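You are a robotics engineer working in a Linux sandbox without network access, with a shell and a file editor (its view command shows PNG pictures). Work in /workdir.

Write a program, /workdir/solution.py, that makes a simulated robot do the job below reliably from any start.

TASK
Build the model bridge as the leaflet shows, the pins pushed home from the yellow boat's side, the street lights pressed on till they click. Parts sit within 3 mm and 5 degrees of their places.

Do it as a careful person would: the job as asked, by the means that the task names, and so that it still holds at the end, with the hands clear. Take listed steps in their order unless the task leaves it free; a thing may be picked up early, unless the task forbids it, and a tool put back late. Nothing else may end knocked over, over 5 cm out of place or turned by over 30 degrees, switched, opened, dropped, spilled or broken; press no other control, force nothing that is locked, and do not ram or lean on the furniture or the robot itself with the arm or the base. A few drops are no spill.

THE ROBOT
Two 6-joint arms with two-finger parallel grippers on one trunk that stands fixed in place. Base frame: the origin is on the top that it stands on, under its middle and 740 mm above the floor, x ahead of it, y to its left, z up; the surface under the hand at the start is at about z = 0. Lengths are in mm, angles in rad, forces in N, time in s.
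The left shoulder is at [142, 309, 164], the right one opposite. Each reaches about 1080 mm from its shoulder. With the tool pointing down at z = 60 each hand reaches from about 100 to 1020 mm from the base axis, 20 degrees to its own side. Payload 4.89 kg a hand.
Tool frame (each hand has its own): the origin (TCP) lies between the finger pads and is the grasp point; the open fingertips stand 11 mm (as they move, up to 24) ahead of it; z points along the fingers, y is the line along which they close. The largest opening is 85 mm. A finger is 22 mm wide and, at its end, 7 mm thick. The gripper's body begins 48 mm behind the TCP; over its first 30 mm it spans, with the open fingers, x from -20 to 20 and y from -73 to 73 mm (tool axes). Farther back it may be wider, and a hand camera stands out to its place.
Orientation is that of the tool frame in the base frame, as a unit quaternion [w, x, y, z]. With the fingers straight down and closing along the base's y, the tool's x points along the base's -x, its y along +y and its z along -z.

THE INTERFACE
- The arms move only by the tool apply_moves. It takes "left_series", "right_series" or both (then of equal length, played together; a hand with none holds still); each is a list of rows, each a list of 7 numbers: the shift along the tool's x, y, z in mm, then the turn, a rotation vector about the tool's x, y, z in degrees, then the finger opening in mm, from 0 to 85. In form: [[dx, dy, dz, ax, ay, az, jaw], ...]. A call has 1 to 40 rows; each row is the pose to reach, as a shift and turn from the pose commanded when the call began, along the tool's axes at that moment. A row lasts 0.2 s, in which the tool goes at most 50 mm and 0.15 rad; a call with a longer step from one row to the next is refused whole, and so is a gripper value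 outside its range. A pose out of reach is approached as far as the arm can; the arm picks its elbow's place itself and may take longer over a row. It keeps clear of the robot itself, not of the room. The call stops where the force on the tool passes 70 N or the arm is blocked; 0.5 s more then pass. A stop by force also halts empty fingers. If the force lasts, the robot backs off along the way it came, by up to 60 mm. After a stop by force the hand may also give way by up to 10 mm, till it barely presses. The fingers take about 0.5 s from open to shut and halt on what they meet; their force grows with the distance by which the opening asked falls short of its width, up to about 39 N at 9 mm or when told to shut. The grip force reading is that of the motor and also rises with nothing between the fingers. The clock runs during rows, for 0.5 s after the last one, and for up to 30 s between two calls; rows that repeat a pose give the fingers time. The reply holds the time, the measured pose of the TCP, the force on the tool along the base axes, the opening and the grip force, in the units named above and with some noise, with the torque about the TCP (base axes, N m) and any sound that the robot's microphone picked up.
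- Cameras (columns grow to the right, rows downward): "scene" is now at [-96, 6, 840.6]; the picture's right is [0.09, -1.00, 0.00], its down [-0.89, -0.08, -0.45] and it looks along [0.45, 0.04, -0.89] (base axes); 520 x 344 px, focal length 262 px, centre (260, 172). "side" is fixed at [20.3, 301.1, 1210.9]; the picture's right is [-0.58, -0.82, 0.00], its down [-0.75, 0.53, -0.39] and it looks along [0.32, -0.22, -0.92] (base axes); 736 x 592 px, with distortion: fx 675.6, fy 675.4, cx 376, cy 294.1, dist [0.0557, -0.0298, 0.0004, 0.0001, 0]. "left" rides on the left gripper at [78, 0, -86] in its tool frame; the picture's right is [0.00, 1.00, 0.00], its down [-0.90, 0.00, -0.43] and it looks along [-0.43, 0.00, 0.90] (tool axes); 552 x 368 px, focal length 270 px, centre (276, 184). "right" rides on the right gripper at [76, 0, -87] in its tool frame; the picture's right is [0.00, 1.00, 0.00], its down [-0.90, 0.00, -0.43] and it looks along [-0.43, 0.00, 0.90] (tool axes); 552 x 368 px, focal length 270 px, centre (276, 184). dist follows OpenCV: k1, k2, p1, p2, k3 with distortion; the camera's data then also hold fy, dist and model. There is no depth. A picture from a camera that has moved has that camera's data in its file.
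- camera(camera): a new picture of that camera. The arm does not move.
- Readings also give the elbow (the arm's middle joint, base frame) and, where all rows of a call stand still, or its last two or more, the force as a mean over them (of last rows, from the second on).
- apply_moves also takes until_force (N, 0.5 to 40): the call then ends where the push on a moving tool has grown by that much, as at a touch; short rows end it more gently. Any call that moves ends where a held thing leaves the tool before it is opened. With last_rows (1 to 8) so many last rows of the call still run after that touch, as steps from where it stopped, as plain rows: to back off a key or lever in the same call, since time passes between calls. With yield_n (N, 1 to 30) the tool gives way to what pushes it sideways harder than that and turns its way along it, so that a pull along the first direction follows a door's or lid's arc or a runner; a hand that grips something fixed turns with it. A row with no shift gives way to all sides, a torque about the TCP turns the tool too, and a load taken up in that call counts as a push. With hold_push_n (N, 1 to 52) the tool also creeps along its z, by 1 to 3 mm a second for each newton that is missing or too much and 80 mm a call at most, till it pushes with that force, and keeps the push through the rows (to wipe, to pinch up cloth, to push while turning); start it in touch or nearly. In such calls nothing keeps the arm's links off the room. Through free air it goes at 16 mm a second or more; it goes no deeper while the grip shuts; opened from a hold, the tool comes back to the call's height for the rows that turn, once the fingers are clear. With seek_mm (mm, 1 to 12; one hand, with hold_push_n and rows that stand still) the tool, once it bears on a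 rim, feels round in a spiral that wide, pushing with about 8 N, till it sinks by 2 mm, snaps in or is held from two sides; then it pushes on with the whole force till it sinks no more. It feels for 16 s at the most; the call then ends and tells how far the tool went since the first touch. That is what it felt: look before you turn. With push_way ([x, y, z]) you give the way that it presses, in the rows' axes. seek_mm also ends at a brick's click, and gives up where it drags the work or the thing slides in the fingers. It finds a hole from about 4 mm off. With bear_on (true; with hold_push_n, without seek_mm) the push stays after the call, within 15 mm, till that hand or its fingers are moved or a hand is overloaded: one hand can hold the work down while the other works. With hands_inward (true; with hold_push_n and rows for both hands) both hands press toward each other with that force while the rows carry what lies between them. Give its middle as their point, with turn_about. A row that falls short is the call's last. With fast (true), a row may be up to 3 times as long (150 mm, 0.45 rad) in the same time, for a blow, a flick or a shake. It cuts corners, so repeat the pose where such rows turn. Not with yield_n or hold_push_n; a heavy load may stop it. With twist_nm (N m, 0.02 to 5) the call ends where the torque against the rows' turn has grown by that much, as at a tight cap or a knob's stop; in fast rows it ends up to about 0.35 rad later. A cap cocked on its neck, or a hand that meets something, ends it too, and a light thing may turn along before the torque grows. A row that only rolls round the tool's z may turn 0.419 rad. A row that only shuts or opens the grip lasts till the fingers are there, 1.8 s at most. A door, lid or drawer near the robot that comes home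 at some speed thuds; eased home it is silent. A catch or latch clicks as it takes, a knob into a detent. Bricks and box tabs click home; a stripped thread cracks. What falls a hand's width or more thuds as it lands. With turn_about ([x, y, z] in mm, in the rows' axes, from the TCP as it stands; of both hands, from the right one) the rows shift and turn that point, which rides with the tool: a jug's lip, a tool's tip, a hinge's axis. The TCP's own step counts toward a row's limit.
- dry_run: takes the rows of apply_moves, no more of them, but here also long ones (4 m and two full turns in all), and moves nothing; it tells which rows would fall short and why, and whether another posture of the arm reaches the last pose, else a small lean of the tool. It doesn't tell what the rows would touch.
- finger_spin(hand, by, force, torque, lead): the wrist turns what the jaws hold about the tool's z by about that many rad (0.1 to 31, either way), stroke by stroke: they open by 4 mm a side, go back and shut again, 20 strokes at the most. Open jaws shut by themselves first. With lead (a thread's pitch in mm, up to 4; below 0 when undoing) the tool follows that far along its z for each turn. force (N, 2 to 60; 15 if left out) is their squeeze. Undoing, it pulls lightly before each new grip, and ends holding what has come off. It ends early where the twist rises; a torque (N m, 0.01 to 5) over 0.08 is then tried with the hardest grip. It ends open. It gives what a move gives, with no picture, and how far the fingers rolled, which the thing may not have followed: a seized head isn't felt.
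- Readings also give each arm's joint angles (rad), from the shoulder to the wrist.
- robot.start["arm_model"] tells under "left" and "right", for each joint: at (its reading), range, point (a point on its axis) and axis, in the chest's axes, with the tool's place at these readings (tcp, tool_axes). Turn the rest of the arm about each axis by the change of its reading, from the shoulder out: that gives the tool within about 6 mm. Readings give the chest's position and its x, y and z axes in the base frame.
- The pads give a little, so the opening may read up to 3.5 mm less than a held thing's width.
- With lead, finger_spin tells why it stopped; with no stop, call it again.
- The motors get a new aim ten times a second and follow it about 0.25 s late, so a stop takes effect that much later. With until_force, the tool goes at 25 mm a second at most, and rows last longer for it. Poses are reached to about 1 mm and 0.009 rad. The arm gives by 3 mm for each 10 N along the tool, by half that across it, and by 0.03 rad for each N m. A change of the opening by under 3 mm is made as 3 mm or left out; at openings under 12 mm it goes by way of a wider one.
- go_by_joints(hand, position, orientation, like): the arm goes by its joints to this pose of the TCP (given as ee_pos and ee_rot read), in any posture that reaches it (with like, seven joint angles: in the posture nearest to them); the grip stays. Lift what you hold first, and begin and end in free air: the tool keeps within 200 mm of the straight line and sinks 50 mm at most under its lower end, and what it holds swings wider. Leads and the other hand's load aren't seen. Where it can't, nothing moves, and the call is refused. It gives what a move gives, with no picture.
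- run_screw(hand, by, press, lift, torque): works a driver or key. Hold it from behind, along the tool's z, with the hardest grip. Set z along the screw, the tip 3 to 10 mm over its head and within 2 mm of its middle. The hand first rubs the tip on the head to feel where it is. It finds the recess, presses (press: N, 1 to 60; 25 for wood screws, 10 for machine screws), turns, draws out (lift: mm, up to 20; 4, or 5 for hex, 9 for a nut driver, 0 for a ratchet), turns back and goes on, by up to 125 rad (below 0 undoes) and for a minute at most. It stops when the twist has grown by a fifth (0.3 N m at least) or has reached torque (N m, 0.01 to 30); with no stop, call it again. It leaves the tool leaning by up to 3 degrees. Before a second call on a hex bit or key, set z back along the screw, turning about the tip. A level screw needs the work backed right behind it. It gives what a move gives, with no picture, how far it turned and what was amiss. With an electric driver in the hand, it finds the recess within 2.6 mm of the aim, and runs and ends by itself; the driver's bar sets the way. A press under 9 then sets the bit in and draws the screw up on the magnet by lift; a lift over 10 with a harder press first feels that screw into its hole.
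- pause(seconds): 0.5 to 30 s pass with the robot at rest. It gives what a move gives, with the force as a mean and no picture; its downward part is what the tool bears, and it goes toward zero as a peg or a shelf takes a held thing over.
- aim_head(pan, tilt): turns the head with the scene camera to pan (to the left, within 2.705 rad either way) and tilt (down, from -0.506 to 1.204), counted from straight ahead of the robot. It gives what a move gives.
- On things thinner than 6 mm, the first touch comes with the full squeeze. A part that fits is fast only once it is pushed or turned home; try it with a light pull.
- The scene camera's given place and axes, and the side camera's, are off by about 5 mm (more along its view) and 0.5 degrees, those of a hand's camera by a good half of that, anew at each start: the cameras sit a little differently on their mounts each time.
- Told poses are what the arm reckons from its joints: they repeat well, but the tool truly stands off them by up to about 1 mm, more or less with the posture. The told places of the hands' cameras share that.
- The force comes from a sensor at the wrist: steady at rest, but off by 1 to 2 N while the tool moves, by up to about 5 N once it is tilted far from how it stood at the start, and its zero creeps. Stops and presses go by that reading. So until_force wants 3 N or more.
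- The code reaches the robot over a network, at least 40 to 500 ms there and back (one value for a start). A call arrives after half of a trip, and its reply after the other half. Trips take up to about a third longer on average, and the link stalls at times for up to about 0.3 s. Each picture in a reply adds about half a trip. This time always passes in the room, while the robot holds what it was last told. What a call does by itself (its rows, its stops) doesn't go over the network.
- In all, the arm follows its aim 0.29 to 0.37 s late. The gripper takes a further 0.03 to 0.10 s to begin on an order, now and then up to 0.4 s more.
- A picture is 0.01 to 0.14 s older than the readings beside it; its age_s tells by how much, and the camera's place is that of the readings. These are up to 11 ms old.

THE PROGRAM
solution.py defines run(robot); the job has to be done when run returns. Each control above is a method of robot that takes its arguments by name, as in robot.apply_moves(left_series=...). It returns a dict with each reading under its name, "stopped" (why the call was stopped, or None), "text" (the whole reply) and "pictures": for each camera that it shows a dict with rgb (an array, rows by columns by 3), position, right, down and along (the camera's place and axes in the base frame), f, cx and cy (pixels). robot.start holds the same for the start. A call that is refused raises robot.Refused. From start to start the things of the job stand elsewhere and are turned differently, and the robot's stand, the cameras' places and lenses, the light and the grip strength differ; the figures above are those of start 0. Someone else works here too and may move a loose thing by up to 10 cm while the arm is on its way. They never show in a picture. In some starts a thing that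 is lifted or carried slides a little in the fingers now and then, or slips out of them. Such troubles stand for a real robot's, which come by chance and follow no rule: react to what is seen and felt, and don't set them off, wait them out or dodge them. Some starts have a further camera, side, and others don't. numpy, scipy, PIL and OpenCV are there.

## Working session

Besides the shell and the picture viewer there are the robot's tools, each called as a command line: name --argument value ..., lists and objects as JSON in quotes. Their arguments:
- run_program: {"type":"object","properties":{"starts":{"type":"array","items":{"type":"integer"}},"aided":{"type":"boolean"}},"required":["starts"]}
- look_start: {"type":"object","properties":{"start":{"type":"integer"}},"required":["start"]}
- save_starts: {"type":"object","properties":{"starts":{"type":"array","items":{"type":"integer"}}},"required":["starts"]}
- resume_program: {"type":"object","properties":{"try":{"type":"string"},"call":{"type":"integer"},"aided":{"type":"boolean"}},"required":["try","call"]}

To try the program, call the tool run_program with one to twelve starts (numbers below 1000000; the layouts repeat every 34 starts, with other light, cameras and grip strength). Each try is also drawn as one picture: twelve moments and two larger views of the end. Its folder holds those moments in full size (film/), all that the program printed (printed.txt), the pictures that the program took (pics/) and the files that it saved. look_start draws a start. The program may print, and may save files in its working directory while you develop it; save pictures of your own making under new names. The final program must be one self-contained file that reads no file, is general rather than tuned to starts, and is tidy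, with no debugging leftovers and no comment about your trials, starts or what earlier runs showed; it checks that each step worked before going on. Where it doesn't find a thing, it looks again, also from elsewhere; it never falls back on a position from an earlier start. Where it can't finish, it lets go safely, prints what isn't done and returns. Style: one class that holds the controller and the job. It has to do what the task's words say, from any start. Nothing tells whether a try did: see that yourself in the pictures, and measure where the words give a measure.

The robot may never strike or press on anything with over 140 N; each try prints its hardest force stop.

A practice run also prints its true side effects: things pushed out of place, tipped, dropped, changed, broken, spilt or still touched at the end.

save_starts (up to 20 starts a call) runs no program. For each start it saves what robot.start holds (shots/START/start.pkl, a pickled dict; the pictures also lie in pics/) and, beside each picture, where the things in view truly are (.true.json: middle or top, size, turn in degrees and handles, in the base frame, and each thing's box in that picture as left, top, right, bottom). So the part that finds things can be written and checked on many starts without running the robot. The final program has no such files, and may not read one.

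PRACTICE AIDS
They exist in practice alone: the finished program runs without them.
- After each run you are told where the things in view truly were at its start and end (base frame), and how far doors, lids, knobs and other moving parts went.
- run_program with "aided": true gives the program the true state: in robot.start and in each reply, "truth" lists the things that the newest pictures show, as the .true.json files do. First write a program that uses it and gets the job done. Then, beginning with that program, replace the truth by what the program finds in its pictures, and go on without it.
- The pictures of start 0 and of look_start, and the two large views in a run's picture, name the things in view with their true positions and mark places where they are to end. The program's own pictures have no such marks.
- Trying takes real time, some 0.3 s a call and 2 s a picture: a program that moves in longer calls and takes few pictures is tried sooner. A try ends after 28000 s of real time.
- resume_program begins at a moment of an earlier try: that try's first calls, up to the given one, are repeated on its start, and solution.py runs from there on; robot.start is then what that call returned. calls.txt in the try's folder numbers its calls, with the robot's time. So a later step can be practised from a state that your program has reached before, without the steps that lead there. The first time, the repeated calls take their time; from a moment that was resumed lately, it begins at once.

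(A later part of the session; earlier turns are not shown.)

```bash
cd /workdir && sed -n 860,1330p solution.py
```

```text
        before, here, after, steps = slope[:, :-2], slope[:, 1:-1], slope[:, 2:], steps[3:-3]
        peaks = np.where(rising & (here >= before) & (here > after) & (here > 3), here ** 2 / (here ** 2 + 64), 0)
        best = np.arange(len(peaks)), (peaks * np.exp(-1.5 * (steps / window) ** 2)).argmax(1)
        bend = np.minimum(before[best] - 2 * here[best] + after[best], -1e-6)
        offset = steps[best[1]] + np.clip(0.25 * (before[best] - after[best]) / bend, -0.25, 0.25)
        gain = np.c_[across, -np.sum(across * points[:, :2], axis=1) / points[:, 2]] * view.f / points[:, 2:]
        levers = gain[:, :, None] * np.c_[samples[:, :3], np.ones(len(samples))][:, None]
        return Record(peaks=peaks, offset=offset, strength=peaks[best], length=length, levers=levers.reshape(-1, 12))

    def best_overlay(self, slopes, peaks, state):
        """The step of a fit that puts the most samples on edges. Slopes are in pixels for each unit of it."""
        window, rows = peaks.shape[1] // 4, np.arange(len(peaks))
        guesses = np.zeros((1, len(state)))
        for width in np.geomspace(window / 2.5, 0.3, 8):
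            firmness = np.eye(len(state)) + slopes.T @ slopes / (len(rows) * width ** 2)
            spread = np.linalg.cholesky(np.linalg.inv(firmness))
            guesses = np.vstack([guesses, np.resize(guesses, (300, len(state)))
                                 + self.chance.normal(size=(300, len(state))) @ spread.T])
            blur = 1.6 + 0.7 * width
            padded = np.pad(peaks, ((0, 0), (int(2 * blur) + 1,) * 2))
            merit = np.max([np.roll(padded, step, axis=1) * np.exp(-0.5 * (step / blur) ** 2)
                            for step in range(-int(2 * blur), int(2 * blur) + 1)], axis=0)
            columns = np.clip(2 * guesses @ slopes.T + merit.shape[1] / 2, 0, merit.shape[1] - 1).astype(int)
            costs = 0.3 * np.sum((state + guesses) ** 2, axis=1) - merit[rows, columns].sum(1)
            guesses = guesses[np.argsort(costs)[:10]]
        return guesses[0]

    def fit(self, sights, poses_for, spreads, windows):
        """Finds the small changes that lay the edge samples of sights, each (view, samples), onto the
        pictures' edges. poses_for(changes) gives each sight's pose in its camera's frame."""
        spreads = np.asarray(spreads, float)
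        state = np.zeros(len(spreads))
        used = [index for index, (_, samples) in enumerate(sights) if len(samples) > 3]
        for window in windows if used else ():
            frames = np.array(poses_for(state * spreads))
            rates = np.array([poses_for((state + 1e-3 * step) * spreads) for step in np.eye(len(state))])
            rates = (rates - frames)[:, :, :3].reshape(len(state), -1, 12) / 1e-3
            found = [self.find_edges(*sights[index], frames[index], window) for index in used]
            slopes = np.vstack([edges.levers @ rates[:, index].T for index, edges in zip(used, found)])
            if window > 4 and len(state) <= 6:
                few = slice(None, None, 1 + len(slopes) // 500)
                peaks = np.vstack([edges.peaks * edges.length[:, None] for edges in found])
                state += self.best_overlay(slopes[few], peaks[few].astype(np.float32), state)
                continue
            offsets, weights = np.hstack([(edges.offset, edges.strength * edges.length) for edges in found])
            step = np.zeros(len(state))
            for tolerance in (window / 2, window / 3, window / 4):
                pulls = slopes.T * weights / (1 + ((slopes @ step - offsets) / tolerance) ** 2) ** 2
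                step = np.linalg.solve(np.eye(len(state)) + pulls @ slopes, pulls @ offsets - state)
            state += step
        return state * spreads

    def calibrate(self, views):
        """Fits the mounting errors of both hand cameras to the plate's print and to the open fingers."""
        plate = self.plate

        def moved(change):
            mounts = {hand: self.mount_error[hand] @ twist(change[3 + 6 * side:]) for side, hand in enumerate(HANDS)}
            return plate.pose @ twist([*change[:2], 0, 0, 0, change[2]]), mounts

        def poses_for(change):
            frame, mounts = moved(change)
            backs = [inverse(view.told @ mounts[view.hand]) for view in views]
            return ([back @ pose(*slack) @ frame for back, slack in zip(backs, change[15:].reshape(-1, 3))]
                    + [back @ view.tool for back, view in zip(backs, views)])

        for pads, windows in (([], (12, 10, 8, 6, 5, 3, 2)), (pad_edges(), (4, 3, 2, 2))):
            sights = [(view, self.outline(view, plate, plate.pose)) for view in views]
            sights += [(view, pads) for view in views]
            spreads = [10, 10, 0.05] + [3, 3, 4, 0.006, 0.006, 0.006] * 2 + [0.3] * 3 * len(views)
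            plate.pose, self.mount_error = moved(self.fit(sights, poses_for, spreads, windows))

    # ------------------------------------------------------------------------------ finding things

    def learn_wood(self, views):
        """Takes the table's colour, as one camera shows it, for the measure of all other colours."""
        points = lattice((50, 650), (-450, 450), 15).reshape(-1, 3)
        samples = np.vstack([self.read(view, view.image, points[self.in_sight(view, points)]) for view in views])
        hues = np.diff(np.log(samples + 8), axis=1)
        usual = np.argsort(np.linalg.norm(hues - np.median(hues, axis=0), axis=1))[:len(hues) // 2]
        self.wood[views[0].hand] = np.median(samples[usual], axis=0)

    def find_table(self, views):
        grid = lattice((-200, 1000), (-900, 900), 8)
        wood = sum(self.read(view, self.colours(view)["wood"].astype(int), grid) for view in views)
        wood = cv2.morphologyEx((wood > 0).astype(np.uint8), cv2.MORPH_OPEN, np.ones((5, 5)))
        _, labels, stats, _ = cv2.connectedComponentsWithStats(wood)
        cells = grid[labels == 1 + stats[1:, 4].argmax()]
        self.table = [tuple(np.percentile(cells[:, axis], (0.5, 99.5))) for axis in (0, 1)]

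    def read(self, view, layer, points):
        """The values of a picture-sized layer where the points appear; zero outside it."""
        spots = np.rint(self.pixels(view, carry(inverse(self.eye(view)), points))).astype(int)
        inside = ((spots >= 0) & (spots < layer.shape[1::-1])).all(-1)
        values = layer[spots[..., 1] * inside, spots[..., 0] * inside]
        values[~inside] = 0
        return values

    def colours(self, view):
        """For each colour of the kit, where a picture may show it."""
        if view.colours is None:
            image = cv2.GaussianBlur(view.image, (0, 0), 0.8)
            tone = np.log((image + 8) / (self.wood[view.hand] + 8))
            red, blue, light = tone[..., 0] - tone[..., 1], tone[..., 2] - tone[..., 1], tone.mean(2)
            dull = (abs(red + 0.45 * blue) < 0.15) & (blue < 0.5) & (blue > -0.2)
            plain = dull & (blue - red > 0.14 + 0.3 * np.clip(light, 0, 0.4))
            green = (red < -0.2) & (blue < 0.2) & ~dull
            wood = dull & ~plain
            page = cv2.morphologyEx((~wood & (light > -0.2)).astype(np.uint8), cv2.MORPH_OPEN, np.ones((3, 3)))
            page = cv2.morphologyEx(page, cv2.MORPH_CLOSE, np.ones((31, 31)))
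            unshaded = cv2.morphologyEx(image[..., 1], cv2.MORPH_CLOSE, np.ones((11, 11)))
            view.colours = {
                "wood": wood & (blue - red < 0.1), "paper": ~wood & (page > 0),
                "black": plain & (light < -0.15), "grey": plain & (light < 0.35), "white": plain & (light > -0.4),
                "red": red > 0.3, "yellow": (blue < -0.25) & (abs(red - 0.1) < 0.2),
                "green": green, "print": green | (blue > 0.45) & (red < -0.4),
                "shade": dull & (image[..., 1] < 0.88 * unshaded)}
        return view.colours

    def evidence(self, view, thing):
        """+1 where a picture shows a thing's colour unexplained, -1 where the thing is not, else 0."""
        plain = ("black", "grey", "white", "paper")
        colour = thing.kind.colour
        alike = plain if colour in plain else (colour, "paper", "print" if colour == "green" else colour)
        hidden, explained = np.zeros((2, *view.image.shape[:2]), np.uint8)
        back = inverse(self.eye(view))
        cells = carry(back, lattice(*self.table, 10).reshape(-1, 3))
        explained[:] = 1
        cv2.fillConvexPoly(explained, cv2.convexHull(self.pixels(view, cells[cells[:, 2] > 30]).astype(np.int32)), 0)
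        pieces = [(colour, carry(view.tool, corners)) for _, corners in gripper_shape(round(view.gap)).pieces]
        pieces += [(colour, ball[:3] + ball[3] * BALL) for ball in view.balls]
        pieces += [(tag, carry(self.pose_in(view, other), corners)) for other in self.known([thing])
                   for tag, corners in other.shape.pieces if tag in alike or colour == "shade"
                   or np.ptp(other.shape.corners[:, 2]) > 17 and other is not self.plate]
        for tag, corners in pieces:
            corners = carry(back, corners)
            if corners[:, 2].min() > 0 or corners[:, 2].mean() > 60:
                contour = cv2.convexHull(np.clip(self.pixels(view, corners), -2e4, 2e4).round().astype(np.int32))
                cv2.fillConvexPoly(explained if tag in alike or colour == "shade" else hidden, contour, 1)
        shown = self.colours(view)[colour]
        return (np.where(shown, 1, hidden - 1.0) * (cv2.dilate(explained, np.ones((5, 5))) == 0)).astype(np.int8)

    def match(self, kind, rest, spots, layers, propped):
        """The pose near some spots in which a thing covers most of the evidence in layers. A thing that is
        propped on others may also lie higher or lower than its rest, and lean."""
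        centre = pose(*carry(rest, kind.focus))
        rest = inverse(centre) @ rest
        points, normals = carry(rest, kind.probes[:, :3]), kind.probes[:, 3:6] @ rest[:3, :3].T
        size = np.linalg.norm(points[:, :2], axis=1).max()
        freedom = np.array([size, size, 40 * propped, 1.2 * propped, 1.2 * propped, 1.5])
        planes = np.c_[normals, -np.sum(normals * points, axis=1)].T.astype(np.float32)
        points = np.c_[points, np.ones(len(points))].T.astype(np.float32)
        guesses = self.chance.normal(0, 0.2 * freedom, (700, 6))
        guesses[:, :2], guesses[:, 5] = self.chance.choice(spots[:, :2], 700), self.chance.uniform(0, 2 * np.pi, 700)
        rounds = 25 if propped else 11
        for spread, kept in zip(np.geomspace(0.3, 0.008, rounds), np.geomspace(40, 4, rounds).astype(int)):
            frames = np.tile(centre, (len(guesses), 1, 1))
            frames[:, :3, :3] = Rotation.from_euler("xyz", guesses[:, 3:]).as_matrix()
            frames[:, :3, 3] += guesses[:, :3]
            scores = np.zeros(len(guesses))
            for view, layer in layers:
                seen_from = (inverse(self.eye(view)) @ frames).astype(np.float32)
                x, y, z = (seen_from[:, :3] @ points).swapaxes(0, 1)
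                scale = view.f / np.maximum(z, 60)
                columns = np.clip(x * scale + np.float32(view.centre[0] + 1.5), 0, layer.shape[1] + 1).astype(int)
                rows = np.clip(y * scale + np.float32(view.centre[1] + 1.5), 0, layer.shape[0] + 1).astype(int)
                areas = np.maximum(np.linalg.inv(seen_from)[:, :, 3] @ planes, 0) / np.sqrt(x * x + y * y + z * z)
                scores += (np.pad(layer, 1)[rows, columns] * areas) @ kind.probes[:, 6]
            order = np.argsort(-scores)[:kept]
            guesses = np.vstack([guesses[order], self.chance.normal(guesses[np.resize(order, 200)], spread * freedom)])
        return frames[order[0]] @ rest

    def refine(self, thing, frame, views, spreads=ON_TABLE, passes=((12, 3), (5, 3, 2)), axes=None):
        """The nearby pose in which a thing's edges fit the pictures best. Spreads tell how far it is likely
        to be off along and about some axes; these are the base's, at the thing's focus, unless given."""
        axes = pose(*carry(frame, thing.kind.focus)) if axes is None else axes
        backs = np.array([inverse(self.eye(view)) @ axes for view in views])
        for windows in passes:
            sights, local = [(view, self.outline(view, thing, frame)) for view in views], inverse(axes) @ frame
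            frame = axes @ twist(self.fit(sights, lambda by: backs @ twist(by) @ local, spreads, windows)) @ local
        return frame

    def colour_share(self, thing, frame, views):
        """The share of a thing's visible skin that shows its colour, and how much of it is visible."""
        probes = thing.kind.probes
        points, normals = carry(frame, probes[:, :3]), probes[:, 3:6] @ frame[:3, :3].T
        right = visible = 0.0
        for view in views:
            facing = np.maximum(np.sum(unit(self.eye(view)[:3, 3] - points) * normals, axis=1), 0)
            facing *= np.abs(probes[:, 6])
            weights = facing * self.in_sight(view, points, [thing]) / (facing.sum() + 1e-9)
            right += weights @ (self.read(view, self.colours(view)[thing.kind.colour], points) == (probes[:, 6] > 0))
            visible += weights.sum()
        return right / (visible + 1e-9), visible

    def edge_share(self, thing, frame, views):
        """The share of a thing's visible outline that lies on edges of the pictures."""
        hits, total = 0.0, 3.0
        for view in views:
            samples = self.outline(view, thing, frame)
            if len(samples):
                edges = self.find_edges(view, samples, inverse(self.eye(view)) @ frame, 4)
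                hits += edges.length @ (edges.strength / (1 + (edges.offset / 1.3) ** 4))
                total += edges.length.sum()
        return hits / total

    def mark_share(self, thing, frame, views):
        """How well the pictures show the mark that tells which way round a thing is."""
        if thing.kind.mark is None:
            return 1.0
        points = carry(frame, thing.kind.marks)
        hits = [self.read(view, self.colours(view)[thing.kind.mark], points[self.in_sight(view, points, [thing])])
                for view in views]
        return min(1.0, 0.5 + np.concatenate([[0.5], *hits]).mean())

    def search(self, thing, views):
        """Looks for a thing all over the table; gives how well the best pose fits, and that pose."""
        kind = thing.kind
        layers = [(view, self.evidence(view, thing)) for view in views]
        found = [self.search_lying(thing, layers, rest) for rest in kind.rests]
        if thing.fallen:
            found += [self.search_lying(thing, layers, fall) for fall in kind.falls]
            found += [self.search_lying(thing, layers, pose(z=height) @ rest, propped=True)
                      for rest in kind.rests[:1] + kind.falls for height in (15, 50)]
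            found += [self.search_bridge(thing, views)] if self.free_places(kind) else []
        return max(found, key=lambda result: result[0])

    def search_lying(self, thing, layers, rest, propped=False):
        """The best fit, and its pose, for a thing that lies in one way."""
        kind = thing.kind
        points = carry(rest, kind.probes[:, :3])
        grid = lattice(*np.add(self.table, (12, -12)), 4, np.percentile(points[:, 2], 30))
        votes = np.array([self.read(view, layer, grid) for view, layer in layers])
        share = ((votes > 0).sum(0) / (np.abs(votes).sum(0) + 0.5)).astype(np.float32)
        width = np.sqrt(ConvexHull(points[:, :2]).volume)
        density = cv2.GaussianBlur(share ** 2, (0, 0), width / 14)
        best = 0.0, None
        for _ in range(3 if propped else 9):
            peak = np.unravel_index(density.argmax(), density.shape)
            if density[peak] < 0.03 or best[0] > 0.65:
                break
            around = np.linalg.norm(grid - grid[peak], axis=2) < 0.6 * width + 8
            density[around] = 0
            around &= share >= 0.6 * share[around].max()
            spots, support = grid[around], (votes[:, around] != 0).mean(1)
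            support /= [np.linalg.norm(view.told[:3, 3] - spots.mean(0)) for view, _ in layers]
            chosen = [layers[index] for index in np.argsort(-support)[:5 + int(width / 50)]
                      if support[index] > 0.1 * support.max()]
            near = [view for view, _ in chosen]
            frame = self.match(kind, rest, spots, chosen, propped)
            if self.colour_share(thing, frame, near)[0] < 0.5 or propped and len(near) < 2:
                continue
            frame = max((nudged(frame, kind.focus, [0, 0, 0, 0, 0, np.radians(turn)]) for turn in kind.lookalikes),
                        key=lambda way: self.edge_share(thing, way, near[:3]) * self.mark_share(thing, way, near))
            frame = self.refine(thing, frame, near, ANYHOW if propped else ON_TABLE,
                                [(8 + int(width / 25), 3)] * (1 + propped) + [(5, 3, 2)])
            score = self.fits(thing, frame, near) * self.mark_share(thing, frame, near) - 0.08 * propped
            if score > best[0] and self.is_possible(thing, frame, near):
                best = score, levelled(kind, frame) if propped else frame
        return best

    def is_possible(self, thing, frame, views):
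        """Whether a thing in this pose would be on the table, outside the known things, and in fair sight."""
        points = carry(frame, thing.shape.skin[:, :3])
        inside = max((np.mean(distance_to(other.shape, carry(inverse(other.pose), points)) < -2)
                      for other in self.known([thing]) if other.hand is None), default=0)
        visible = self.colour_share(thing, frame, views)[1]
        return self.on_table(carry(frame, thing.kind.focus), 10) and inside < 0.15 and visible > 0.8

    def on_table(self, point, margin):
        return all(low + margin < at < high - margin for at, (low, high) in zip(point, self.table))

    def search_bridge(self, part, views):
        """The best fit, and its pose, for a part that is more or less in one of its places."""
        kind = part.kind
        frame = max((self.plate.pose @ pose(*-kind.way * short) @ place for place in self.free_places(kind)
                     for short in range(0, kind.lead, 4)), key=lambda frame: self.fits(part, frame, views))
        frame = levelled(kind, self.refine(part, frame, views, (1.5, 1.5, 1.5, 0.02, 0.02, 0.02), [(5, 3), (3, 2)]))
        return self.fits(part, frame, views) * (self.colour_share(part, frame, views)[1] > 0.5), frame

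    def fits(self, thing, frame, views):
        return self.colour_share(thing, frame, views)[0] * self.edge_share(thing, frame, views)

    def missing(self):
        return [thing for thing in self.things if thing.pose is None and thing is not self.rack]

    def locate(self, views):
        """Looks for every thing whose place is not known, the large ones first."""
        wanted = sorted(self.missing(), key=lambda thing: (thing is self.cradle, -np.ptp(thing.kind.probes[:, :3])))
        for thing in wanted:
            score, frame = self.search(thing, views)
            if score > 0.42:
                thing.pose = frame
            racked = [part.pose for part in self.known() if part.kind.name == "truss" and abs(part.pose[2, 3] - 8) < 2]
            if thing.kind.name == "truss" and len(racked) == 2:
                self.rack.pose = racked[0] @ pose((inverse(racked[0]) @ racked[1])[0, 3] / 2, 0, -8)

    def survey(self, turn=0):
        """Pictures of the whole table from both hands."""
        views = []
        for hand in HANDS:
            self.use(hand)
            for x, y, z, facing in SURVEY:
                with suppress(RuntimeError):
                    self.travel(hand, overhead(hand, x, y, z, facing + turn))
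                    views.append(self.look(hand))
        return views

    def look_round(self, point, count=3):
        """Pictures of one spot from several sides."""
        hand = min(HANDS, key=lambda hand: np.linalg.norm(self.tool(hand)[:3, 3] - point))
        self.use(hand)
        choices = [(turn, pose(*point, rz=turn) @ pose(ry=180 - tilt) @ pose(40, 0, -230 - 2 * tilt))
                   for tilt in (0, 25) for turn in range(0, 360, 30)]
        choices.sort(key=lambda choice: angle_of(inverse(self.tool(hand)) @ choice[1]) + 40 * choice[1][2, 2])
        views, turns = [], []
        for turn, tool in choices:
            fresh = all(abs((turn - other + 180) % 360 - 180) >= 180 / count for other in turns)
            if fresh and len(views) < count and self.room(hand, tool[None], 85)[0] > 15:
                with suppress(RuntimeError):
                    self.travel(hand, tool)
                    if self.held(hand) is None and self.jaw[hand] < 85:
                        self.set_jaw(hand, 85)
                    views.append(self.look(hand))
                    turns.append(turn)
        return views

    def find_again(self, parts, views=()):
        """Finds parts that are not where they were: first near that place, then all over the table."""
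        spots = thinned(np.array([carry(part.pose, part.kind.focus) * (1, 1, 0) for part in parts]), 150)
        views = views or [view for spot in spots for view in self.look_round(spot)]
        self.follow_bridge(views)
        lost = [(part, part.pose) for part in [*parts, *self.gone(views)]]
        for part, _ in lost:
            part.pose = part.place = None
        self.locate(views)
        if any(part.pose is None for part, _ in lost):
            self.look_everywhere(views)
        for part, before in lost:
            part.hard_to_see = part.pose is not None and np.linalg.norm((part.pose - before)[:3, 3]) < 4

    def look_everywhere(self, views=()):
        """Searches new pictures of the whole table for what is missing, also for parts that have fallen over."""
        views = [*views, *self.survey(turn=self.chance.choice(SIDES) * self.chance.uniform(25, 50))]
        self.locate(views)
        for part in self.parts:
            part.fallen |= part.pose is None
        self.locate(views)

    def gone(self, views):
        """The loose parts that the pictures should show, but do not. If one is hard to see, its colour will do."""
        result = []
        for part in self.loose():
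            near = [view for view in views
                    if np.linalg.norm((view.told - part.pose)[:3, 3]) < 1.25 * view.told[2, 3] + 40]
            if part.hand is None and self.colour_share(part, part.pose, near)[1] > 0.5:
                frame = self.refine(part, part.pose, near, passes=[(3, 2)])
                coloured = part.hard_to_see and self.colour_share(part, frame, near)[0] > 0.12
                if not coloured and self.fits(part, frame, near) < 0.35:
                    result.append(part)
        return result

    def measure_grip(self, part, view):
        """Measures how a part sits in the fingers. It may have slid down, turned in them, or been pushed; the
        less likely that is, the better the picture has to bear it out."""
        pads = view.tool @ pose(z=fingertip(view.gap) - 8)
        pads = pads @ pose(ry=np.degrees(np.arctan2(pads[2, 0], pads[2, 2])))
        expected = inverse(pads) @ view.tool @ inverse(part.grasp)
        score, best = 0.25, pads @ expected
        trials = [(pose(z=-down), 0.6, 0.15 + down / 12, 0.006, down / 160) for down in (0, 4, 8)]
        trials.append((pose(), 0.6, 0.15, 0.08, 0.08))
        trials += [(pose(ry=turn), 5, 5, 0.08, 0.13) for turn in (0, -12, 12, -25, 25, -40, 40, -60, 60, -85, 85)]
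        for start, sideways, down, turning, doubt in trials:
            if start[0, 2] and score > 0.5:
                break
            frame = self.refine(part, pads @ start @ expected, [view], (sideways, 0.15, down, 0.003, turning, 0.003),
                                [(24, 5), (8, 3, 2)] if turning > 0.01 else [(7, 3), (3, 2)], pads)
            score, best = max((score, best), (self.fits(part, frame, [view]) - doubt, frame), key=lambda fit: fit[0])
        part.grasp = inverse(best) @ view.tool

    def move_bridge(self, frame):
        self.plate.pose = frame
        for part in self.parts:
            if part.place is not None:
                part.pose = frame @ part.place

    def follow_bridge(self, views):
        """Measures the plate, which may have slid. It counts as lost if the pictures should show it, but do not."""
        plate, before = self.plate, self.plate.pose
        if sum(len(self.outline(view, plate, before)) for view in views) < 30:
            return
        for window, needed in ((6, 0.55), (20, 0.7), (50, 0.7)):
            spreads = window / 2, window / 2, 0, 0, 0, window / 500
            self.move_bridge(self.refine(plate, before, views, spreads, [(window, 3)]))
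            self.plate_lost = self.edge_share(plate, plate.pose, views) < needed
            if not self.plate_lost:
                return
        self.move_bridge(before)

    def find_plate(self):
        views = self.survey()
        self.follow_bridge(views)
        if self.plate_lost:
            score, frame = self.search(self.plate, views)
            if score > 0.25:
                self.move_bridge(frame)
                self.follow_bridge(views)
        if self.plate_lost:
            raise RuntimeError("the base plate was not found")

    # ------------------------------------------------------------------------------------ planning

    def free_places(self, kind):
        taken = [part.place[:3, 3] for part in self.parts if part.kind is kind and part.place is not None]
        return [place for place in kind.places if all(np.linalg.norm(place[:3, 3] - spot) > 10 for spot in taken)]

    def misfit(self, kind, frame, place):
        """How a part in some pose lies to a place: how far short of it, whether partly in, and whether home."""
        frame = inverse(self.plate.pose) @ frame
        place = min((place @ twin for twin in kind.twins), key=lambda twin: angle_of(inverse(twin) @ frame))
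        offset = carry(place, kind.shape.middle) - carry(frame, kind.shape.middle)
        short, aside = offset @ kind.way, np.linalg.norm(np.cross(offset, kind.way))
        turn = turn_of(inverse(place) @ frame)
        turn = np.degrees(np.linalg.norm(turn if kind.axis is None else np.cross(turn, kind.axis)))
        return Record(place=place, short=short, entered=aside < 5 and -6 < short < kind.lead - 2 and turn < 12,
                      home=aside < 2.6 and -6 < short < kind.proud and turn < 4)

    def lodged(self, part):
        """How a loose part lies to the free place that it has partly gone into; or None."""
        fits = (self.misfit(part.kind, part.pose, place) for place in self.free_places(part.kind))
        return next((fit for fit in fits if fit.entered), None)

    @staticmethod
    def strain(hand, tools):
        """How awkward tool poses are for an arm."""
        lean = np.degrees(np.arccos(np.clip(-tools[:, 2, 2], -1, 1)))
        stretch = np.maximum(np.linalg.norm(tools[:, :3, 3] - shoulder(hand), axis=1) - 550, 0)
        strain = (lean / 30) ** 2 + stretch / 250 + (posture(hand, tools)[:, 5] / 3.5) ** 4
        return np.where((lean < 80) & np.isfinite(strain), strain, np.inf)

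    def hand_room(self, hand, part, tool, width, clear):
        """The room that the hand has to take or leave a part at a tool pose, and to carry it between there and
        a pose that is clear of it; and the best opening."""
        closed = self.room(hand, np.array([tool, *line(tool, clear, 15)]), width, apart_from=[part]).min()
        best = -np.inf, width
        for opening in (width + 16, width + 9):
            if closed > 0 and best[0] < min(closed, 5):
                tools = np.array([tool @ pose(z=-back) for back in (0, 15, 30, HOVER, 75)])
                best = max(best, (min(closed, self.room(hand, tools, opening, apart_from=[part]).min()), opening))
        return best

    def plan(self, parts, goals, approaches=None):
        """The easiest transfer of one of these parts to one of these goals, or None. Places in the bridge are
        reached from their approaches, those on the table from above."""
        kind, holder = parts[0].kind, parts[0].hand
        if len(goals) == 0:
            return None
        grasps = [grasp for grasp in kind.grasps if approaches is None or not grasp.skew]
        grasps = [make_grasp(parts[0].grasp, parts[0].width, 0)] if holder else grasps
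        frames, entries = np.array([(grasp.frame, grasp.entry) for grasp in grasps]).swapaxes(0, 1)
        approaches = pose(z=LIFT) @ goals if approaches is None else approaches
        goals, approaches = ([frame @ twin for frame in group for twin in kind.twins] for group in (goals, approaches))
        ends = np.array([goal @ frames for goal in goals])
        costs = np.zeros((2, len(parts), *ends.shape[:2])) + [grasp.cost for grasp in grasps]
        for side, hand in enumerate(HANDS):
            costs[side] += self.strain(hand, ends.reshape(-1, 4, 4)).reshape(ends.shape[:2])
            for index, part in enumerate(parts):
                starts = part.pose @ entries
                costs[side, index] += np.linalg.norm((ends - starts)[..., 3], axis=2) / 400
                costs[side, index] += (0 if hand == holder else np.inf) if holder else self.strain(hand, starts)
                for failed_hand, tool in part.failed:
```

```bash
cd /workdir && sed -n 1330,1811p solution.py
```

```text
                for failed_hand, tool in part.failed:
                    for tools in (starts, ends):
                        alike = np.abs((tools - tool) * (1, 1, 1, 0.01)).max(axis=(-1, -2)) < 0.2
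                        costs[side, index] += 6 * alike * (failed_hand == hand)
        rooms, best = {}, None

        def room(hand, part, tool, width, clear):
            key = hand, width, *np.rint(tool[:3] * (20, 20, 20, 1)).ravel()
            if key not in rooms:
                rooms[key] = self.hand_room(hand, part, tool, width, clear)
            return rooms[key]

        for side, index, goal, grasp in zip(*np.unravel_index(np.argsort(costs, axis=None), costs.shape)):
            cost, hand, part, width = costs[side, index, goal, grasp], HANDS[side], parts[index], grasps[grasp].width
            if cost >= (best.cost if best else np.inf):
                break
            start, skew = part.pose @ entries[grasp], abs(grasps[grasp].skew)
            if skew and not self.clear_poses(part, [start @ inverse(frames[grasp])]):
                continue
            take = (30, width) if holder else room(hand, part, start, width + skew / 4, pose(*way_up(start)) @ start)
            if take[0] <= 1:
                continue
            leave = room(hand, part, ends[goal, grasp], width, approaches[goal] @ frames[grasp])
            cost += sum(0.5 * max(0, 8 - space) for space, _ in (take, leave))
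            if leave[0] > 1 and (best is None or cost < best.cost):
                best = Record(cost=cost, hand=hand, part=part, grasp=frames[grasp], entry=entries[grasp], width=width,
                              goal=goals[goal], opening=take[1], release=leave[1], room=min(take[0], leave[0]),
                              place=None, lodged=False, pull=None)
        return best

    def plan_fitting(self, parts):
        """A transfer that fits one of these parts, or None. One that is partly in is finished first."""
        kind, plate = parts[0].kind, self.plate.pose
        begun = [part for part in parts if self.lodged(part)][:1]
        places = [self.lodged(begun[0]).place] if begun else self.free_places(kind)
        job = self.plan(begun or parts, plate @ places, plate @ [way_in(kind, place)[0] for place in places])
        if job:
            job.place, job.lodged = places[0] if begun else inverse(plate) @ job.goal, bool(begun)
        return job

    def free_spots(self, part):
        """A few spots on the table, in easy reach, with the most space for setting a part down."""
        spots = lattice((130, 620), np.add(self.table[1], (110, -110)), 20, 5).reshape(-1, 3)
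        space = np.min([distance_to(thing.shape, carry(inverse(thing.pose), spots)) for thing in self.known([part])]
                       + [np.linalg.norm((spots - shoulder(hand))[:, :2], axis=1) - 200 for hand in HANDS]
                       + [np.linalg.norm(spots, axis=1) - 140], axis=0)
        merit = np.minimum(space, part.shape.radius + 55) - 0.03 * np.linalg.norm(spots - part.pose[:3, 3], axis=1)
        for _ in range(3):
            spot = spots[merit.argmax()]
            merit[np.linalg.norm(spots - spot, axis=1) < 120] = -np.inf
            yield pose(*spot[:2])

    def clear_poses(self, part, frames):
        """Those of these poses in which a part lies clear of all other things and of the feet of the arms."""
        outline = thinned(np.vstack([part.shape.corners, part.shape.edges[:, :3], part.shape.skin[:, :3]]), 8)
        feet = np.array([shoulder(hand)[:2] for hand in HANDS])
        return [frame for frame in frames
                if np.linalg.norm(carry(frame, outline)[:, None, :2] - feet, axis=2).min() > 85
                and all(distance_to(thing.shape, carry(inverse(thing.pose) @ frame, outline)).min() > 10
                        for thing in self.known([part]))]

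    def resting_places(self, part, rest):
        turns = range(0, 360 // len(part.kind.twins) if rest[2, 2] > 0.9 else 360, 45)
        return self.clear_poses(part, [spot @ pose(rz=turn) @ rest for spot in self.free_spots(part) for turn in turns])

    def plan_detour(self, part, rest, plan_onward):
        """A transfer of a part to a free spot, chosen so that the job after it is easy; or None."""
        start, onward = part.pose, []
        places = self.resting_places(part, rest)
        if self.plan([part], places) is None:
            return None
        for part.pose in places:
            job = plan_onward()
            onward += [(job.cost, part.pose)] if job else []
        part.pose = start
        for slack in (1.5, np.inf):
            job = self.plan([part], [frame for cost, frame in onward if cost < min(cost for cost, _ in onward) + slack])
            if job:
                return job
        return None

    def plan_step(self, part):
        """A transfer that fits a part or stands it on a free spot, or None."""
        return self.plan_fitting([part]) or self.plan([part], self.resting_places(part, part.kind.upright))

    def plan_clearing(self, part):
        """A transfer that takes away a loose part which is in the way of another, or None."""
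        others = sorted((other for other in self.loose() if other is not part),
                        key=lambda other: -np.linalg.norm((other.pose - part.pose)[:3, 3]))
        poses = [other.pose for other in others]
        plans = [lambda: self.plan_fitting([part])]
        plans += [lambda rest=rest: self.plan([part], self.resting_places(part, rest))
                  for rest in [part.kind.upright] + part.kind.falls]
        for other in others:
            other.pose = None
        wanted, in_the_way = next((plan for plan in plans if plan()), None), []
        for other, frame in zip(others, poses):
            other.pose = frame
            if wanted and not wanted():
                other.pose = None
                in_the_way.append(other)
        for other, frame in zip(others, poses):
            other.pose = frame
        for other in in_the_way:
            onward = wanted if len(in_the_way) == 1 else lambda: Record(cost=0)
            job = self.plan_detour(other, other.kind.upright, onward)
            if job:
                return job
        return None

    def plan_turning(self, part):
        """A transfer that lays a part on a free spot, turned at random; or None."""
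        rests = [part.kind.upright] + part.kind.falls
        places = self.chance.permutation([place for rest in rests for place in self.resting_places(part, rest)])
        return next(filter(None, (self.plan([part], places[first::6]) for first in range(6))), None)

    def plan_dragging(self, part):
        """A job in which the shut fingertips draw a part into the open by its top; or None."""
        skin = carry(part.pose, part.shape.skin[:, :3])
        tops = skin[skin[:, 2] > skin[:, 2].max() - 1.5]
        top = tops[np.linalg.norm(tops - skin.mean(0), axis=1).argmin()]
        tools = [pose(*top, ry=180, rz=turn) @ pose(z=-fingertip(0)) for turn in range(0, 360, 15)]

        def space(pull):
            return min(distance_to(thing.shape, carry(inverse(thing.pose), skin + pull + 3 * Z)).min()
                       for thing in self.known([part]))

        pulls = [carry(pose(rz=turn), length * X) for length in (30, 70, 130) for turn in range(0, 360, 15)]
        pulls = [pull for pull in pulls if self.on_table(top + pull, 90)
                 and all(space(share * pull) > min(space(0) - 2, 0) for share in np.linspace(0.1, 1, 10))]
        pulls.sort(key=lambda pull: 0.1 * np.linalg.norm(pull) - min(space(pull), 30))
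        ways = sorted(itertools.product(HANDS, tools), key=lambda way: self.strain(way[0], way[1][None]))
        for pull, (hand, tool) in itertools.product(pulls[:5], ways):
            if self.room(hand, np.array([tool, *line(tool, pose(*pull) @ tool, 10)]), 0, apart_from=[part]).min() > 2:
                return Record(hand=hand, part=part, tool=tool, pull=pull, opening=20, release=20)
        return None

    def next_job(self, parts):
        """A transfer that fits one of these parts, or else a job that makes this possible; or None."""
        job = self.plan_fitting(parts)
        if job is None or job.room < 2 and not job.lodged:
            detours = [self.plan_detour(part, part.kind.upright, lambda: self.plan_fitting([part])) for part in parts]
            job = min((detour for detour in detours if detour and (job is None or detour.room > 3)),
                      key=lambda detour: detour.cost, default=job)
        for part in parts:
            for fall in part.kind.falls if part.pose[2, 2] < 0.9 else ():
                job = job or self.plan_detour(part, fall, lambda: self.plan_step(part))
        for plan, part in itertools.product((self.plan_clearing, self.plan_turning, self.plan_dragging), parts):
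            job = job or plan(part)
        return job

    # -------------------------------------------------------------------------------------- skills

    def pick(self, job):
        """Takes hold of a part; tells whether all was still as it had been planned for."""
        hand, part = job.hand, job.part
        self.use(hand)
        for above in (150, 0):
            self.travel(hand, part.pose @ job.entry @ pose(z=-HOVER), above, job.opening)
            view = self.look(hand)
            before, round_part = part.pose, part.kind.axis is Z and part.pose[2, 2] > 0.9
            part.pose = self.refine(part, before, [view], (*ON_TABLE[:5], 0 if round_part else 0.2))
            gone = self.gone([view])
            if gone or np.linalg.norm((part.pose - before)[:3, 3]) > 5:
                self.find_again([part, *gone])
                return False
        tool = part.pose @ job.entry
        self.settle(hand, tool @ pose(z=-HOVER + 10))
        if not self.slide(hand, tool, step=5.0, until_force=7):
            raise RuntimeError(f"the fingers met something on their way to the {part.kind.name}")
        self.settle(hand, tool)
        tool = self.tool(hand)
        self.set_jaw(hand, 0)
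        if not -3.6 < self.gap(hand) - job.width < 2.5:
            raise RuntimeError(f"the fingers did not get hold of the {part.kind.name}")
        error = inverse(part.pose @ job.entry) @ tool
        part.hand, part.width = hand, job.width
        part.grasp = job.grasp @ twist([error[0, 3], 0, error[2, 3], 0, turn_of(error)[1], 0])
        return True

    def feel_in(self, hand, goal, way):
        """Moves gently to a goal until the tool is there or stuck. A touch may be a mere graze or a bevel, so each
        one is followed by a slow, short push, and the tool gives way to the side that this push urges it to."""
        def short():
            return (goal - self.tool(hand))[:3, 3] @ way

        def resistance():
            return (unloaded - self.force(hand)) @ way

        unloaded = self.force(hand)
        push, most = (2.5, 10) if way[2] < -0.5 else (4.5, 3.5)
        for _ in range(6):
            self.slide(hand, pose(*1.3 * way) @ goal, step=3.0, until_force=4)
            touch = short()
            if touch < 1:
                break
            self.shift(hand, min(push, touch + 1.3) * way, step=1.0, rest=2)
            for _ in range(4):
                urge = self.force(hand) - unloaded + resistance() * way
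                if resistance() < 2 or np.linalg.norm(urge) < 0.9:
                    break
                goal = pose(*0.5 * unit(urge)) @ goal
                self.shift(hand, 0.5 * unit(urge), rest=2)
            if touch - short() < 1 and resistance() > 2 or resistance() > most:
                break

    def push_home(self, hand, way, unloaded):
        """Pushes a held pin on, a little at a time, until its head bears on the truss."""
        for _ in range(8):
            if (unloaded - self.force(hand)) @ way < 3:
                self.shift(hand, 0.8 * way, rest=2)

    def press_on(self, hand):
        """Presses a held part down until it clicks."""
        for force in (28, 42):
            if not self.held(hand).clicked:
                self.send(hand, [self.aim[hand]] * 8, hold_push_n=force, push_way=(-self.aim[hand][2, :3]).tolist())

    def let_go(self, hand, opening):
        """Eases off any push, opens the fingers and draws them back."""
        push = self.force(hand)[2]
        if push > 4:
            self.shift(hand, Z * push * (0.15 + 0.15 * self.aim[hand][2, 2] ** 2))
        part = self.held(hand)
        if part:
            part.hand, part.pose = None, self.tool(hand) @ inverse(part.grasp)
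        self.set_jaw(hand, opening)
        self.slide(hand, self.tool(hand) @ pose(z=-HOVER - 15), step=15.0, rest=2)

    def measure(self, job):
        """Looks at a held part and at the bridge; gives the plate's pose and how far the part is off its place."""
        view = self.look(job.hand)
        if self.reach_into_bridge(job.part) < 40:
            self.measure_grip(job.part, view)
        self.follow_bridge([view])
        if self.plate_lost:
            raise RuntimeError("the base plate was not where it had been")
        bridge = self.refine(self.plate, self.plate.pose, [view], (1, 1, 0.15, 0, 0, 0.005), [(3, 2)])
        middle = job.part.shape.middle
        return bridge, carry(inverse(bridge) @ self.pose_in(view, job.part), middle) - carry(job.place, middle)

    def bring(self, job):
        """Carries a held part to where it enters its place."""
        hand, part = job.hand, job.part
        self.travel(hand, self.plate.pose @ way_in(part.kind, job.place)[0] @ part.grasp)
        bridge, offset = self.measure(job)
        for side in (1, -1, 1, -1):
            tools = bridge @ way_in(part.kind, job.place, side) @ part.grasp
            if len(tools) == 1 or np.linalg.norm(offset[:2]) < 2.5:
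                return bridge, offset
            if self.room(hand, tools, job.width, apart_from=[part]).min() < -2:
                break
            self.settle(hand, tools[0])
            for tool in tools[1:]:
                if not self.slide(hand, tool, step=3.0, until_force=4):
                    break
            bridge, offset = self.measure(job)
        raise RuntimeError(f"the {part.kind.name} did not go between the trusses")

    def seat(self, job):
        """Feels a held part into its place and lets it go; tells whether it went all the way. One that keeps
        stopping a little short is let go as well, since it may have slid in the fingers unseen."""
        hand, part, kind, place = job.hand, job.part, job.part.kind, job.place
        entry = kind.slant * unit(place[:3, 3] * (1, 1, 0)) / kind.lead - kind.way

        def tool_at(short, aside=0 * Z):
            return bridge @ pose(*entry * short + aside) @ place @ part.grasp

        bridge, offset = self.measure(job) if job.lodged else self.bring(job)
        deepest, tries, unloaded = np.inf, 0, self.force(hand)
        leeway = 0 if job.lodged else min(kind.lead / 3, 8)
        while (short := -offset @ kind.way) > kind.enough + leeway * (tries > 2) or job.lodged and deepest == np.inf:
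            way, stuck = bridge[:3, :3] @ kind.way, short > deepest - 3
            tries += stuck
            cramped = self.room(hand, line(tool_at(short), tool_at(0), 15), job.width, apart_from=[part]).min() < -1.5
            if cramped or tries == len(FEELERS):
                raise RuntimeError(f"the {kind.name} " + ("slid in the fingers" if cramped else "did not go in"))
            aside = FEELERS[tries] @ kind.feelers
            if stuck:
                self.shift(hand, way * (0.3 * np.clip(self.force(hand) @ way, -30, 0) - 4), step=4.0)
            self.settle(hand, tool_at(min(short + 4 * stuck, kind.lead + 4), aside))
            deepest = min(deepest, short, kind.lead - 7 * (way[2] > -0.5))
            self.feel_in(hand, tool_at(58 if short > 62 else 0, aside), way)
            bridge, offset = self.measure(job)
        if kind.name == "pin":
            self.push_home(hand, bridge[:3, :3] @ kind.way, unloaded)
        if kind.name == "street light":
            self.press_on(hand)
        self.let_go(hand, job.release)
        if kind.name == "street light" and not part.clicked:
            raise RuntimeError("the street light did not click")
        part.place = place
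        return short <= kind.enough

    def set_down(self, job):
        hand, part = job.hand, job.part
        self.travel(hand, pose(z=25) @ job.goal @ part.grasp)
        planned = part.grasp
        self.measure_grip(part, self.look(hand))
        if self.room(hand, (job.goal @ part.grasp)[None], job.width, apart_from=[part])[0] < -8:
            part.grasp = planned
        self.settle(hand, pose(z=10) @ job.goal @ part.grasp)
        self.feel_in(hand, job.goal @ part.grasp, -Z)
        self.let_go(hand, job.release)
        part.pose = pose(*(part.pose - job.goal)[:2, 3]) @ job.goal

    def drag(self, job):
        hand, part = job.hand, job.part
        self.use(hand)
        self.travel(hand, pose(z=HOVER) @ job.tool, opening=job.opening)
        self.set_jaw(hand, 0)
        if self.slide(hand, pose(z=-6) @ job.tool, step=3.0, until_force=4):
            raise RuntimeError(f"the fingers did not meet the {part.kind.name}")
        start = self.aim[hand]
        self.send(hand, [start] * 6 + [*line(start, pose(*job.pull) @ start, 4)], hold_push_n=6)
        self.shift(hand, HOVER * Z)
        self.set_jaw(hand, job.opening)
        part.pose, part.fallen = pose(*job.pull) @ part.pose, True
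        self.find_again([part])

    def sits_right(self, part, views):
        """Whether the pictures show a part in its place, rather than short of it."""
        spreads = (1, 1, 1, 0.02, 0.02, 0.01) if len(views) > 1 else (1, 1, 0.2, 0.006, 0.006, 0.01)
        found = []
        for short in (0, 3, 6, 9):
            frame = pose(*self.plate.pose[:3, :3] @ part.kind.way * -short) @ part.pose
            frame = self.refine(part, frame, views, spreads, [(5, 3), (3, 2)])
            found.append((self.edge_share(part, frame, views) - 0.04 * bool(short), frame))
        score, frame = max(found, key=lambda result: result[0])
        return self.misfit(part.kind, frame, part.place).home and score > 0.37

    def inspect(self, parts, views):
        """Checks fitted parts, in doubt from several sides. One that is out of place counts as loose again."""
        self.move_bridge(self.plate.pose)
        self.follow_bridge(views)
        closer = []
        for part in parts:
            if part.place is not None and not self.sits_right(part, views) and not self.sits_right(part, closer):
                closer = self.look_round(carry(part.pose, part.kind.focus))
                self.follow_bridge(closer)
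                if not self.sits_right(part, closer):
                    part.fallen = True
                    self.find_again([part], closer)

    def take_stock(self):
        """Counts loose parts as fitted that were found to be in their places."""
        for part in self.loose():
            fit = self.lodged(part)
            part.clicked &= fit is not None
            if fit and fit.home and (part.clicked or part.kind.name != "street light"):
                part.place, part.pose = fit.place, self.plate.pose @ fit.place
            elif fit and part.kind.name == "pin" and fit.short < 60:
                part.pose = self.plate.pose @ pose(*-part.kind.way * max(fit.short, 0)) @ fit.place

    # ------------------------------------------------------------------------------------- the job

    def get_ready(self):
        for hand in HANDS:
            self.shift(hand, max(0, 360 - self.tool(hand)[2, 3]) * Z)
        views = self.survey()
        for hand in HANDS:
            self.learn_wood([view for view in views if view.hand == hand])
        self.find_table(views)
        self.plate.pose = self.search(self.plate, views)[1]
        if self.plate.pose is None:
            views += self.survey(turn=40)
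            self.plate.pose = self.search(self.plate, views)[1]
        if self.plate.pose is None:
            raise RuntimeError("the base plate was not found")
        self.calibrate(views)
        self.locate(views)
        if self.missing():
            self.look_everywhere(views)

    def transfer(self, job):
        if not self.pick(job):
            return
        if not job.lodged:
            self.lift_clear(job.part)
        if job.place is None:
            self.set_down(job)
        else:
            self.inspect([job.part], [self.look(job.hand)] if self.seat(job) else [])

    def reach_into_bridge(self, part):
        """How far a held pin has to be drawn back to be clear of the holes; zero for other parts."""
        x, y, z = carry(inverse(self.plate.pose) @ self.tool(part.hand) @ inverse(part.grasp), part.kind.lead * X)
        return x + 46 if part.kind.name == "pin" and abs(x) < 46 and abs(y) < 125 and abs(z - 51) < 15 else 0.0

    def lift_clear(self, part):
        if self.reach_into_bridge(part):
            self.shift(part.hand, -self.plate.pose[:3, 0] * self.reach_into_bridge(part), step=8.0)
        self.shift(part.hand, way_up(self.tool(part.hand)), step=12.0)

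    def draw_back(self, part):
        self.slide(part.hand, self.tool(part.hand) @ pose(z=-20), step=5.0, until_force=8)

    def put_aside(self, part):
        """Sets a held part down on a free spot, as gently as the way in which it is held allows."""
        plans = (self.plan([part], self.resting_places(part, pose(z=drop) @ rest))
                 for drop in (0, 4, 12, 30) for rest in [part.kind.upright] + part.kind.falls)
        job = next(filter(None, plans), None)
        if job:
            part.failed.append((job.hand, job.goal @ job.grasp))
            self.set_down(job)
            part.failed.pop()

    def recover(self, job):
        """After a setback, leaves the hand empty and clear and the part at a known place."""
        hand, part = job.hand, job.part
        part.failed.append((hand, self.tool(hand)))
        for step in [self.lift_clear, self.put_aside] + [self.draw_back, self.put_aside] * 3:
            with suppress(RuntimeError):
                if part.hand:
                    step(part)
        with suppress(RuntimeError):
            self.let_go(hand, self.jaw[hand] or min(job.opening, job.release))
        if part.place is None and part.pose is not None:
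            part.fallen = True
            self.find_again([part])

    def work_on(self, kind):
        """Takes one step toward fitting the parts of a kind."""
        parts = [part for part in self.loose() if part.kind is kind]
        fallen = [part for part in parts if part.fallen]
        for self.margin in MARGINS:
            job = fallen and self.next_job(fallen) or len(parts) > len(fallen) and self.next_job(parts)
            if job:
                break
        else:
            for part in parts:
                part.pose = None
            self.look_everywhere()
            raise RuntimeError(f"no {kind.name} was found that can be fitted")
        try:
            (self.transfer if job.pull is None else self.drag)(job)
        except (RuntimeError, ValueError) as setback:
            print(f"Setback: {setback}.")
            self.setbacks += 1
            self.recover(job)

    def check_bridge(self):
        """Looks the whole bridge over. The pins lock the piers, the deck and the trusses, and so vouch for them."""
        views = [view for y in (-110, 110) for view in self.look_round(carry(self.plate.pose, (-20, y, 20)), 2)]
        self.inspect([part for part in self.parts
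                      if part.place is not None and part.kind.name not in ("pier", "deck", "truss")], views)

    def unfinished(self):
        return [kind for kind in self.kit if self.free_places(kind)]

    def fit_everything(self):
        for _ in range(70):
            if self.setbacks > 14 or not self.unfinished():
                break
            try:
                if self.plate_lost:
                    self.find_plate()
                kind = self.unfinished()[0]
                self.work_on(kind)
                self.take_stock()
                if not self.unfinished() or kind.name == "pin" and not self.free_places(kind):
                    self.check_bridge()
                    self.take_stock()
            except (RuntimeError, ValueError) as setback:
                print(f"Setback: {setback}.")
                self.setbacks += 4

    def build(self):
        try:
            self.get_ready()
            self.fit_everything()
        except (RuntimeError, ValueError) as setback:
            print(f"Stopped: {setback}.")
        for hand in HANDS:
            with suppress(RuntimeError):
                self.park(hand)
        left = [f"{len(self.free_places(kind))} x {kind.name}" for kind in self.unfinished()]
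        print("Not fitted: " + ", ".join(left) + "." if left else "The bridge is built.")


def run(robot):
    BridgeBuilder(robot).build()
```

```bash
cd /workdir && mkdir -p chk && cat > tools/lastpics.py <<'EOF'
import sys, glob, cv2, numpy as np
batch = sys.argv[1]
runs = sorted(glob.glob(f"runs/{batch}_start*"))
for k in range(0, len(runs), 4):
    rows = []
    for run in runs[k:k+4]:
        pics = sorted(glob.glob(run + "/pics/*.png"), key=lambda p: int(p.split("/")[-1].split("_")[0]))[-4:]
        ims = [cv2.resize(cv2.imread(p), (500, 333), interpolation=cv2.INTER_AREA) for p in pics]
        cv2.putText(ims[0], run.split("start")[1], (5, 25), 0, 0.9, (0, 0, 255), 2)
        rows.append(np.hstack(ims))
    cv2.imwrite(f"chk/last_{batch}_{k//4}.png", np.vstack(rows))
EOF
python tools/lastpics.py 035; ls chk
```

```text
last_035_0.png
last_035_1.png
last_035_2.png
```

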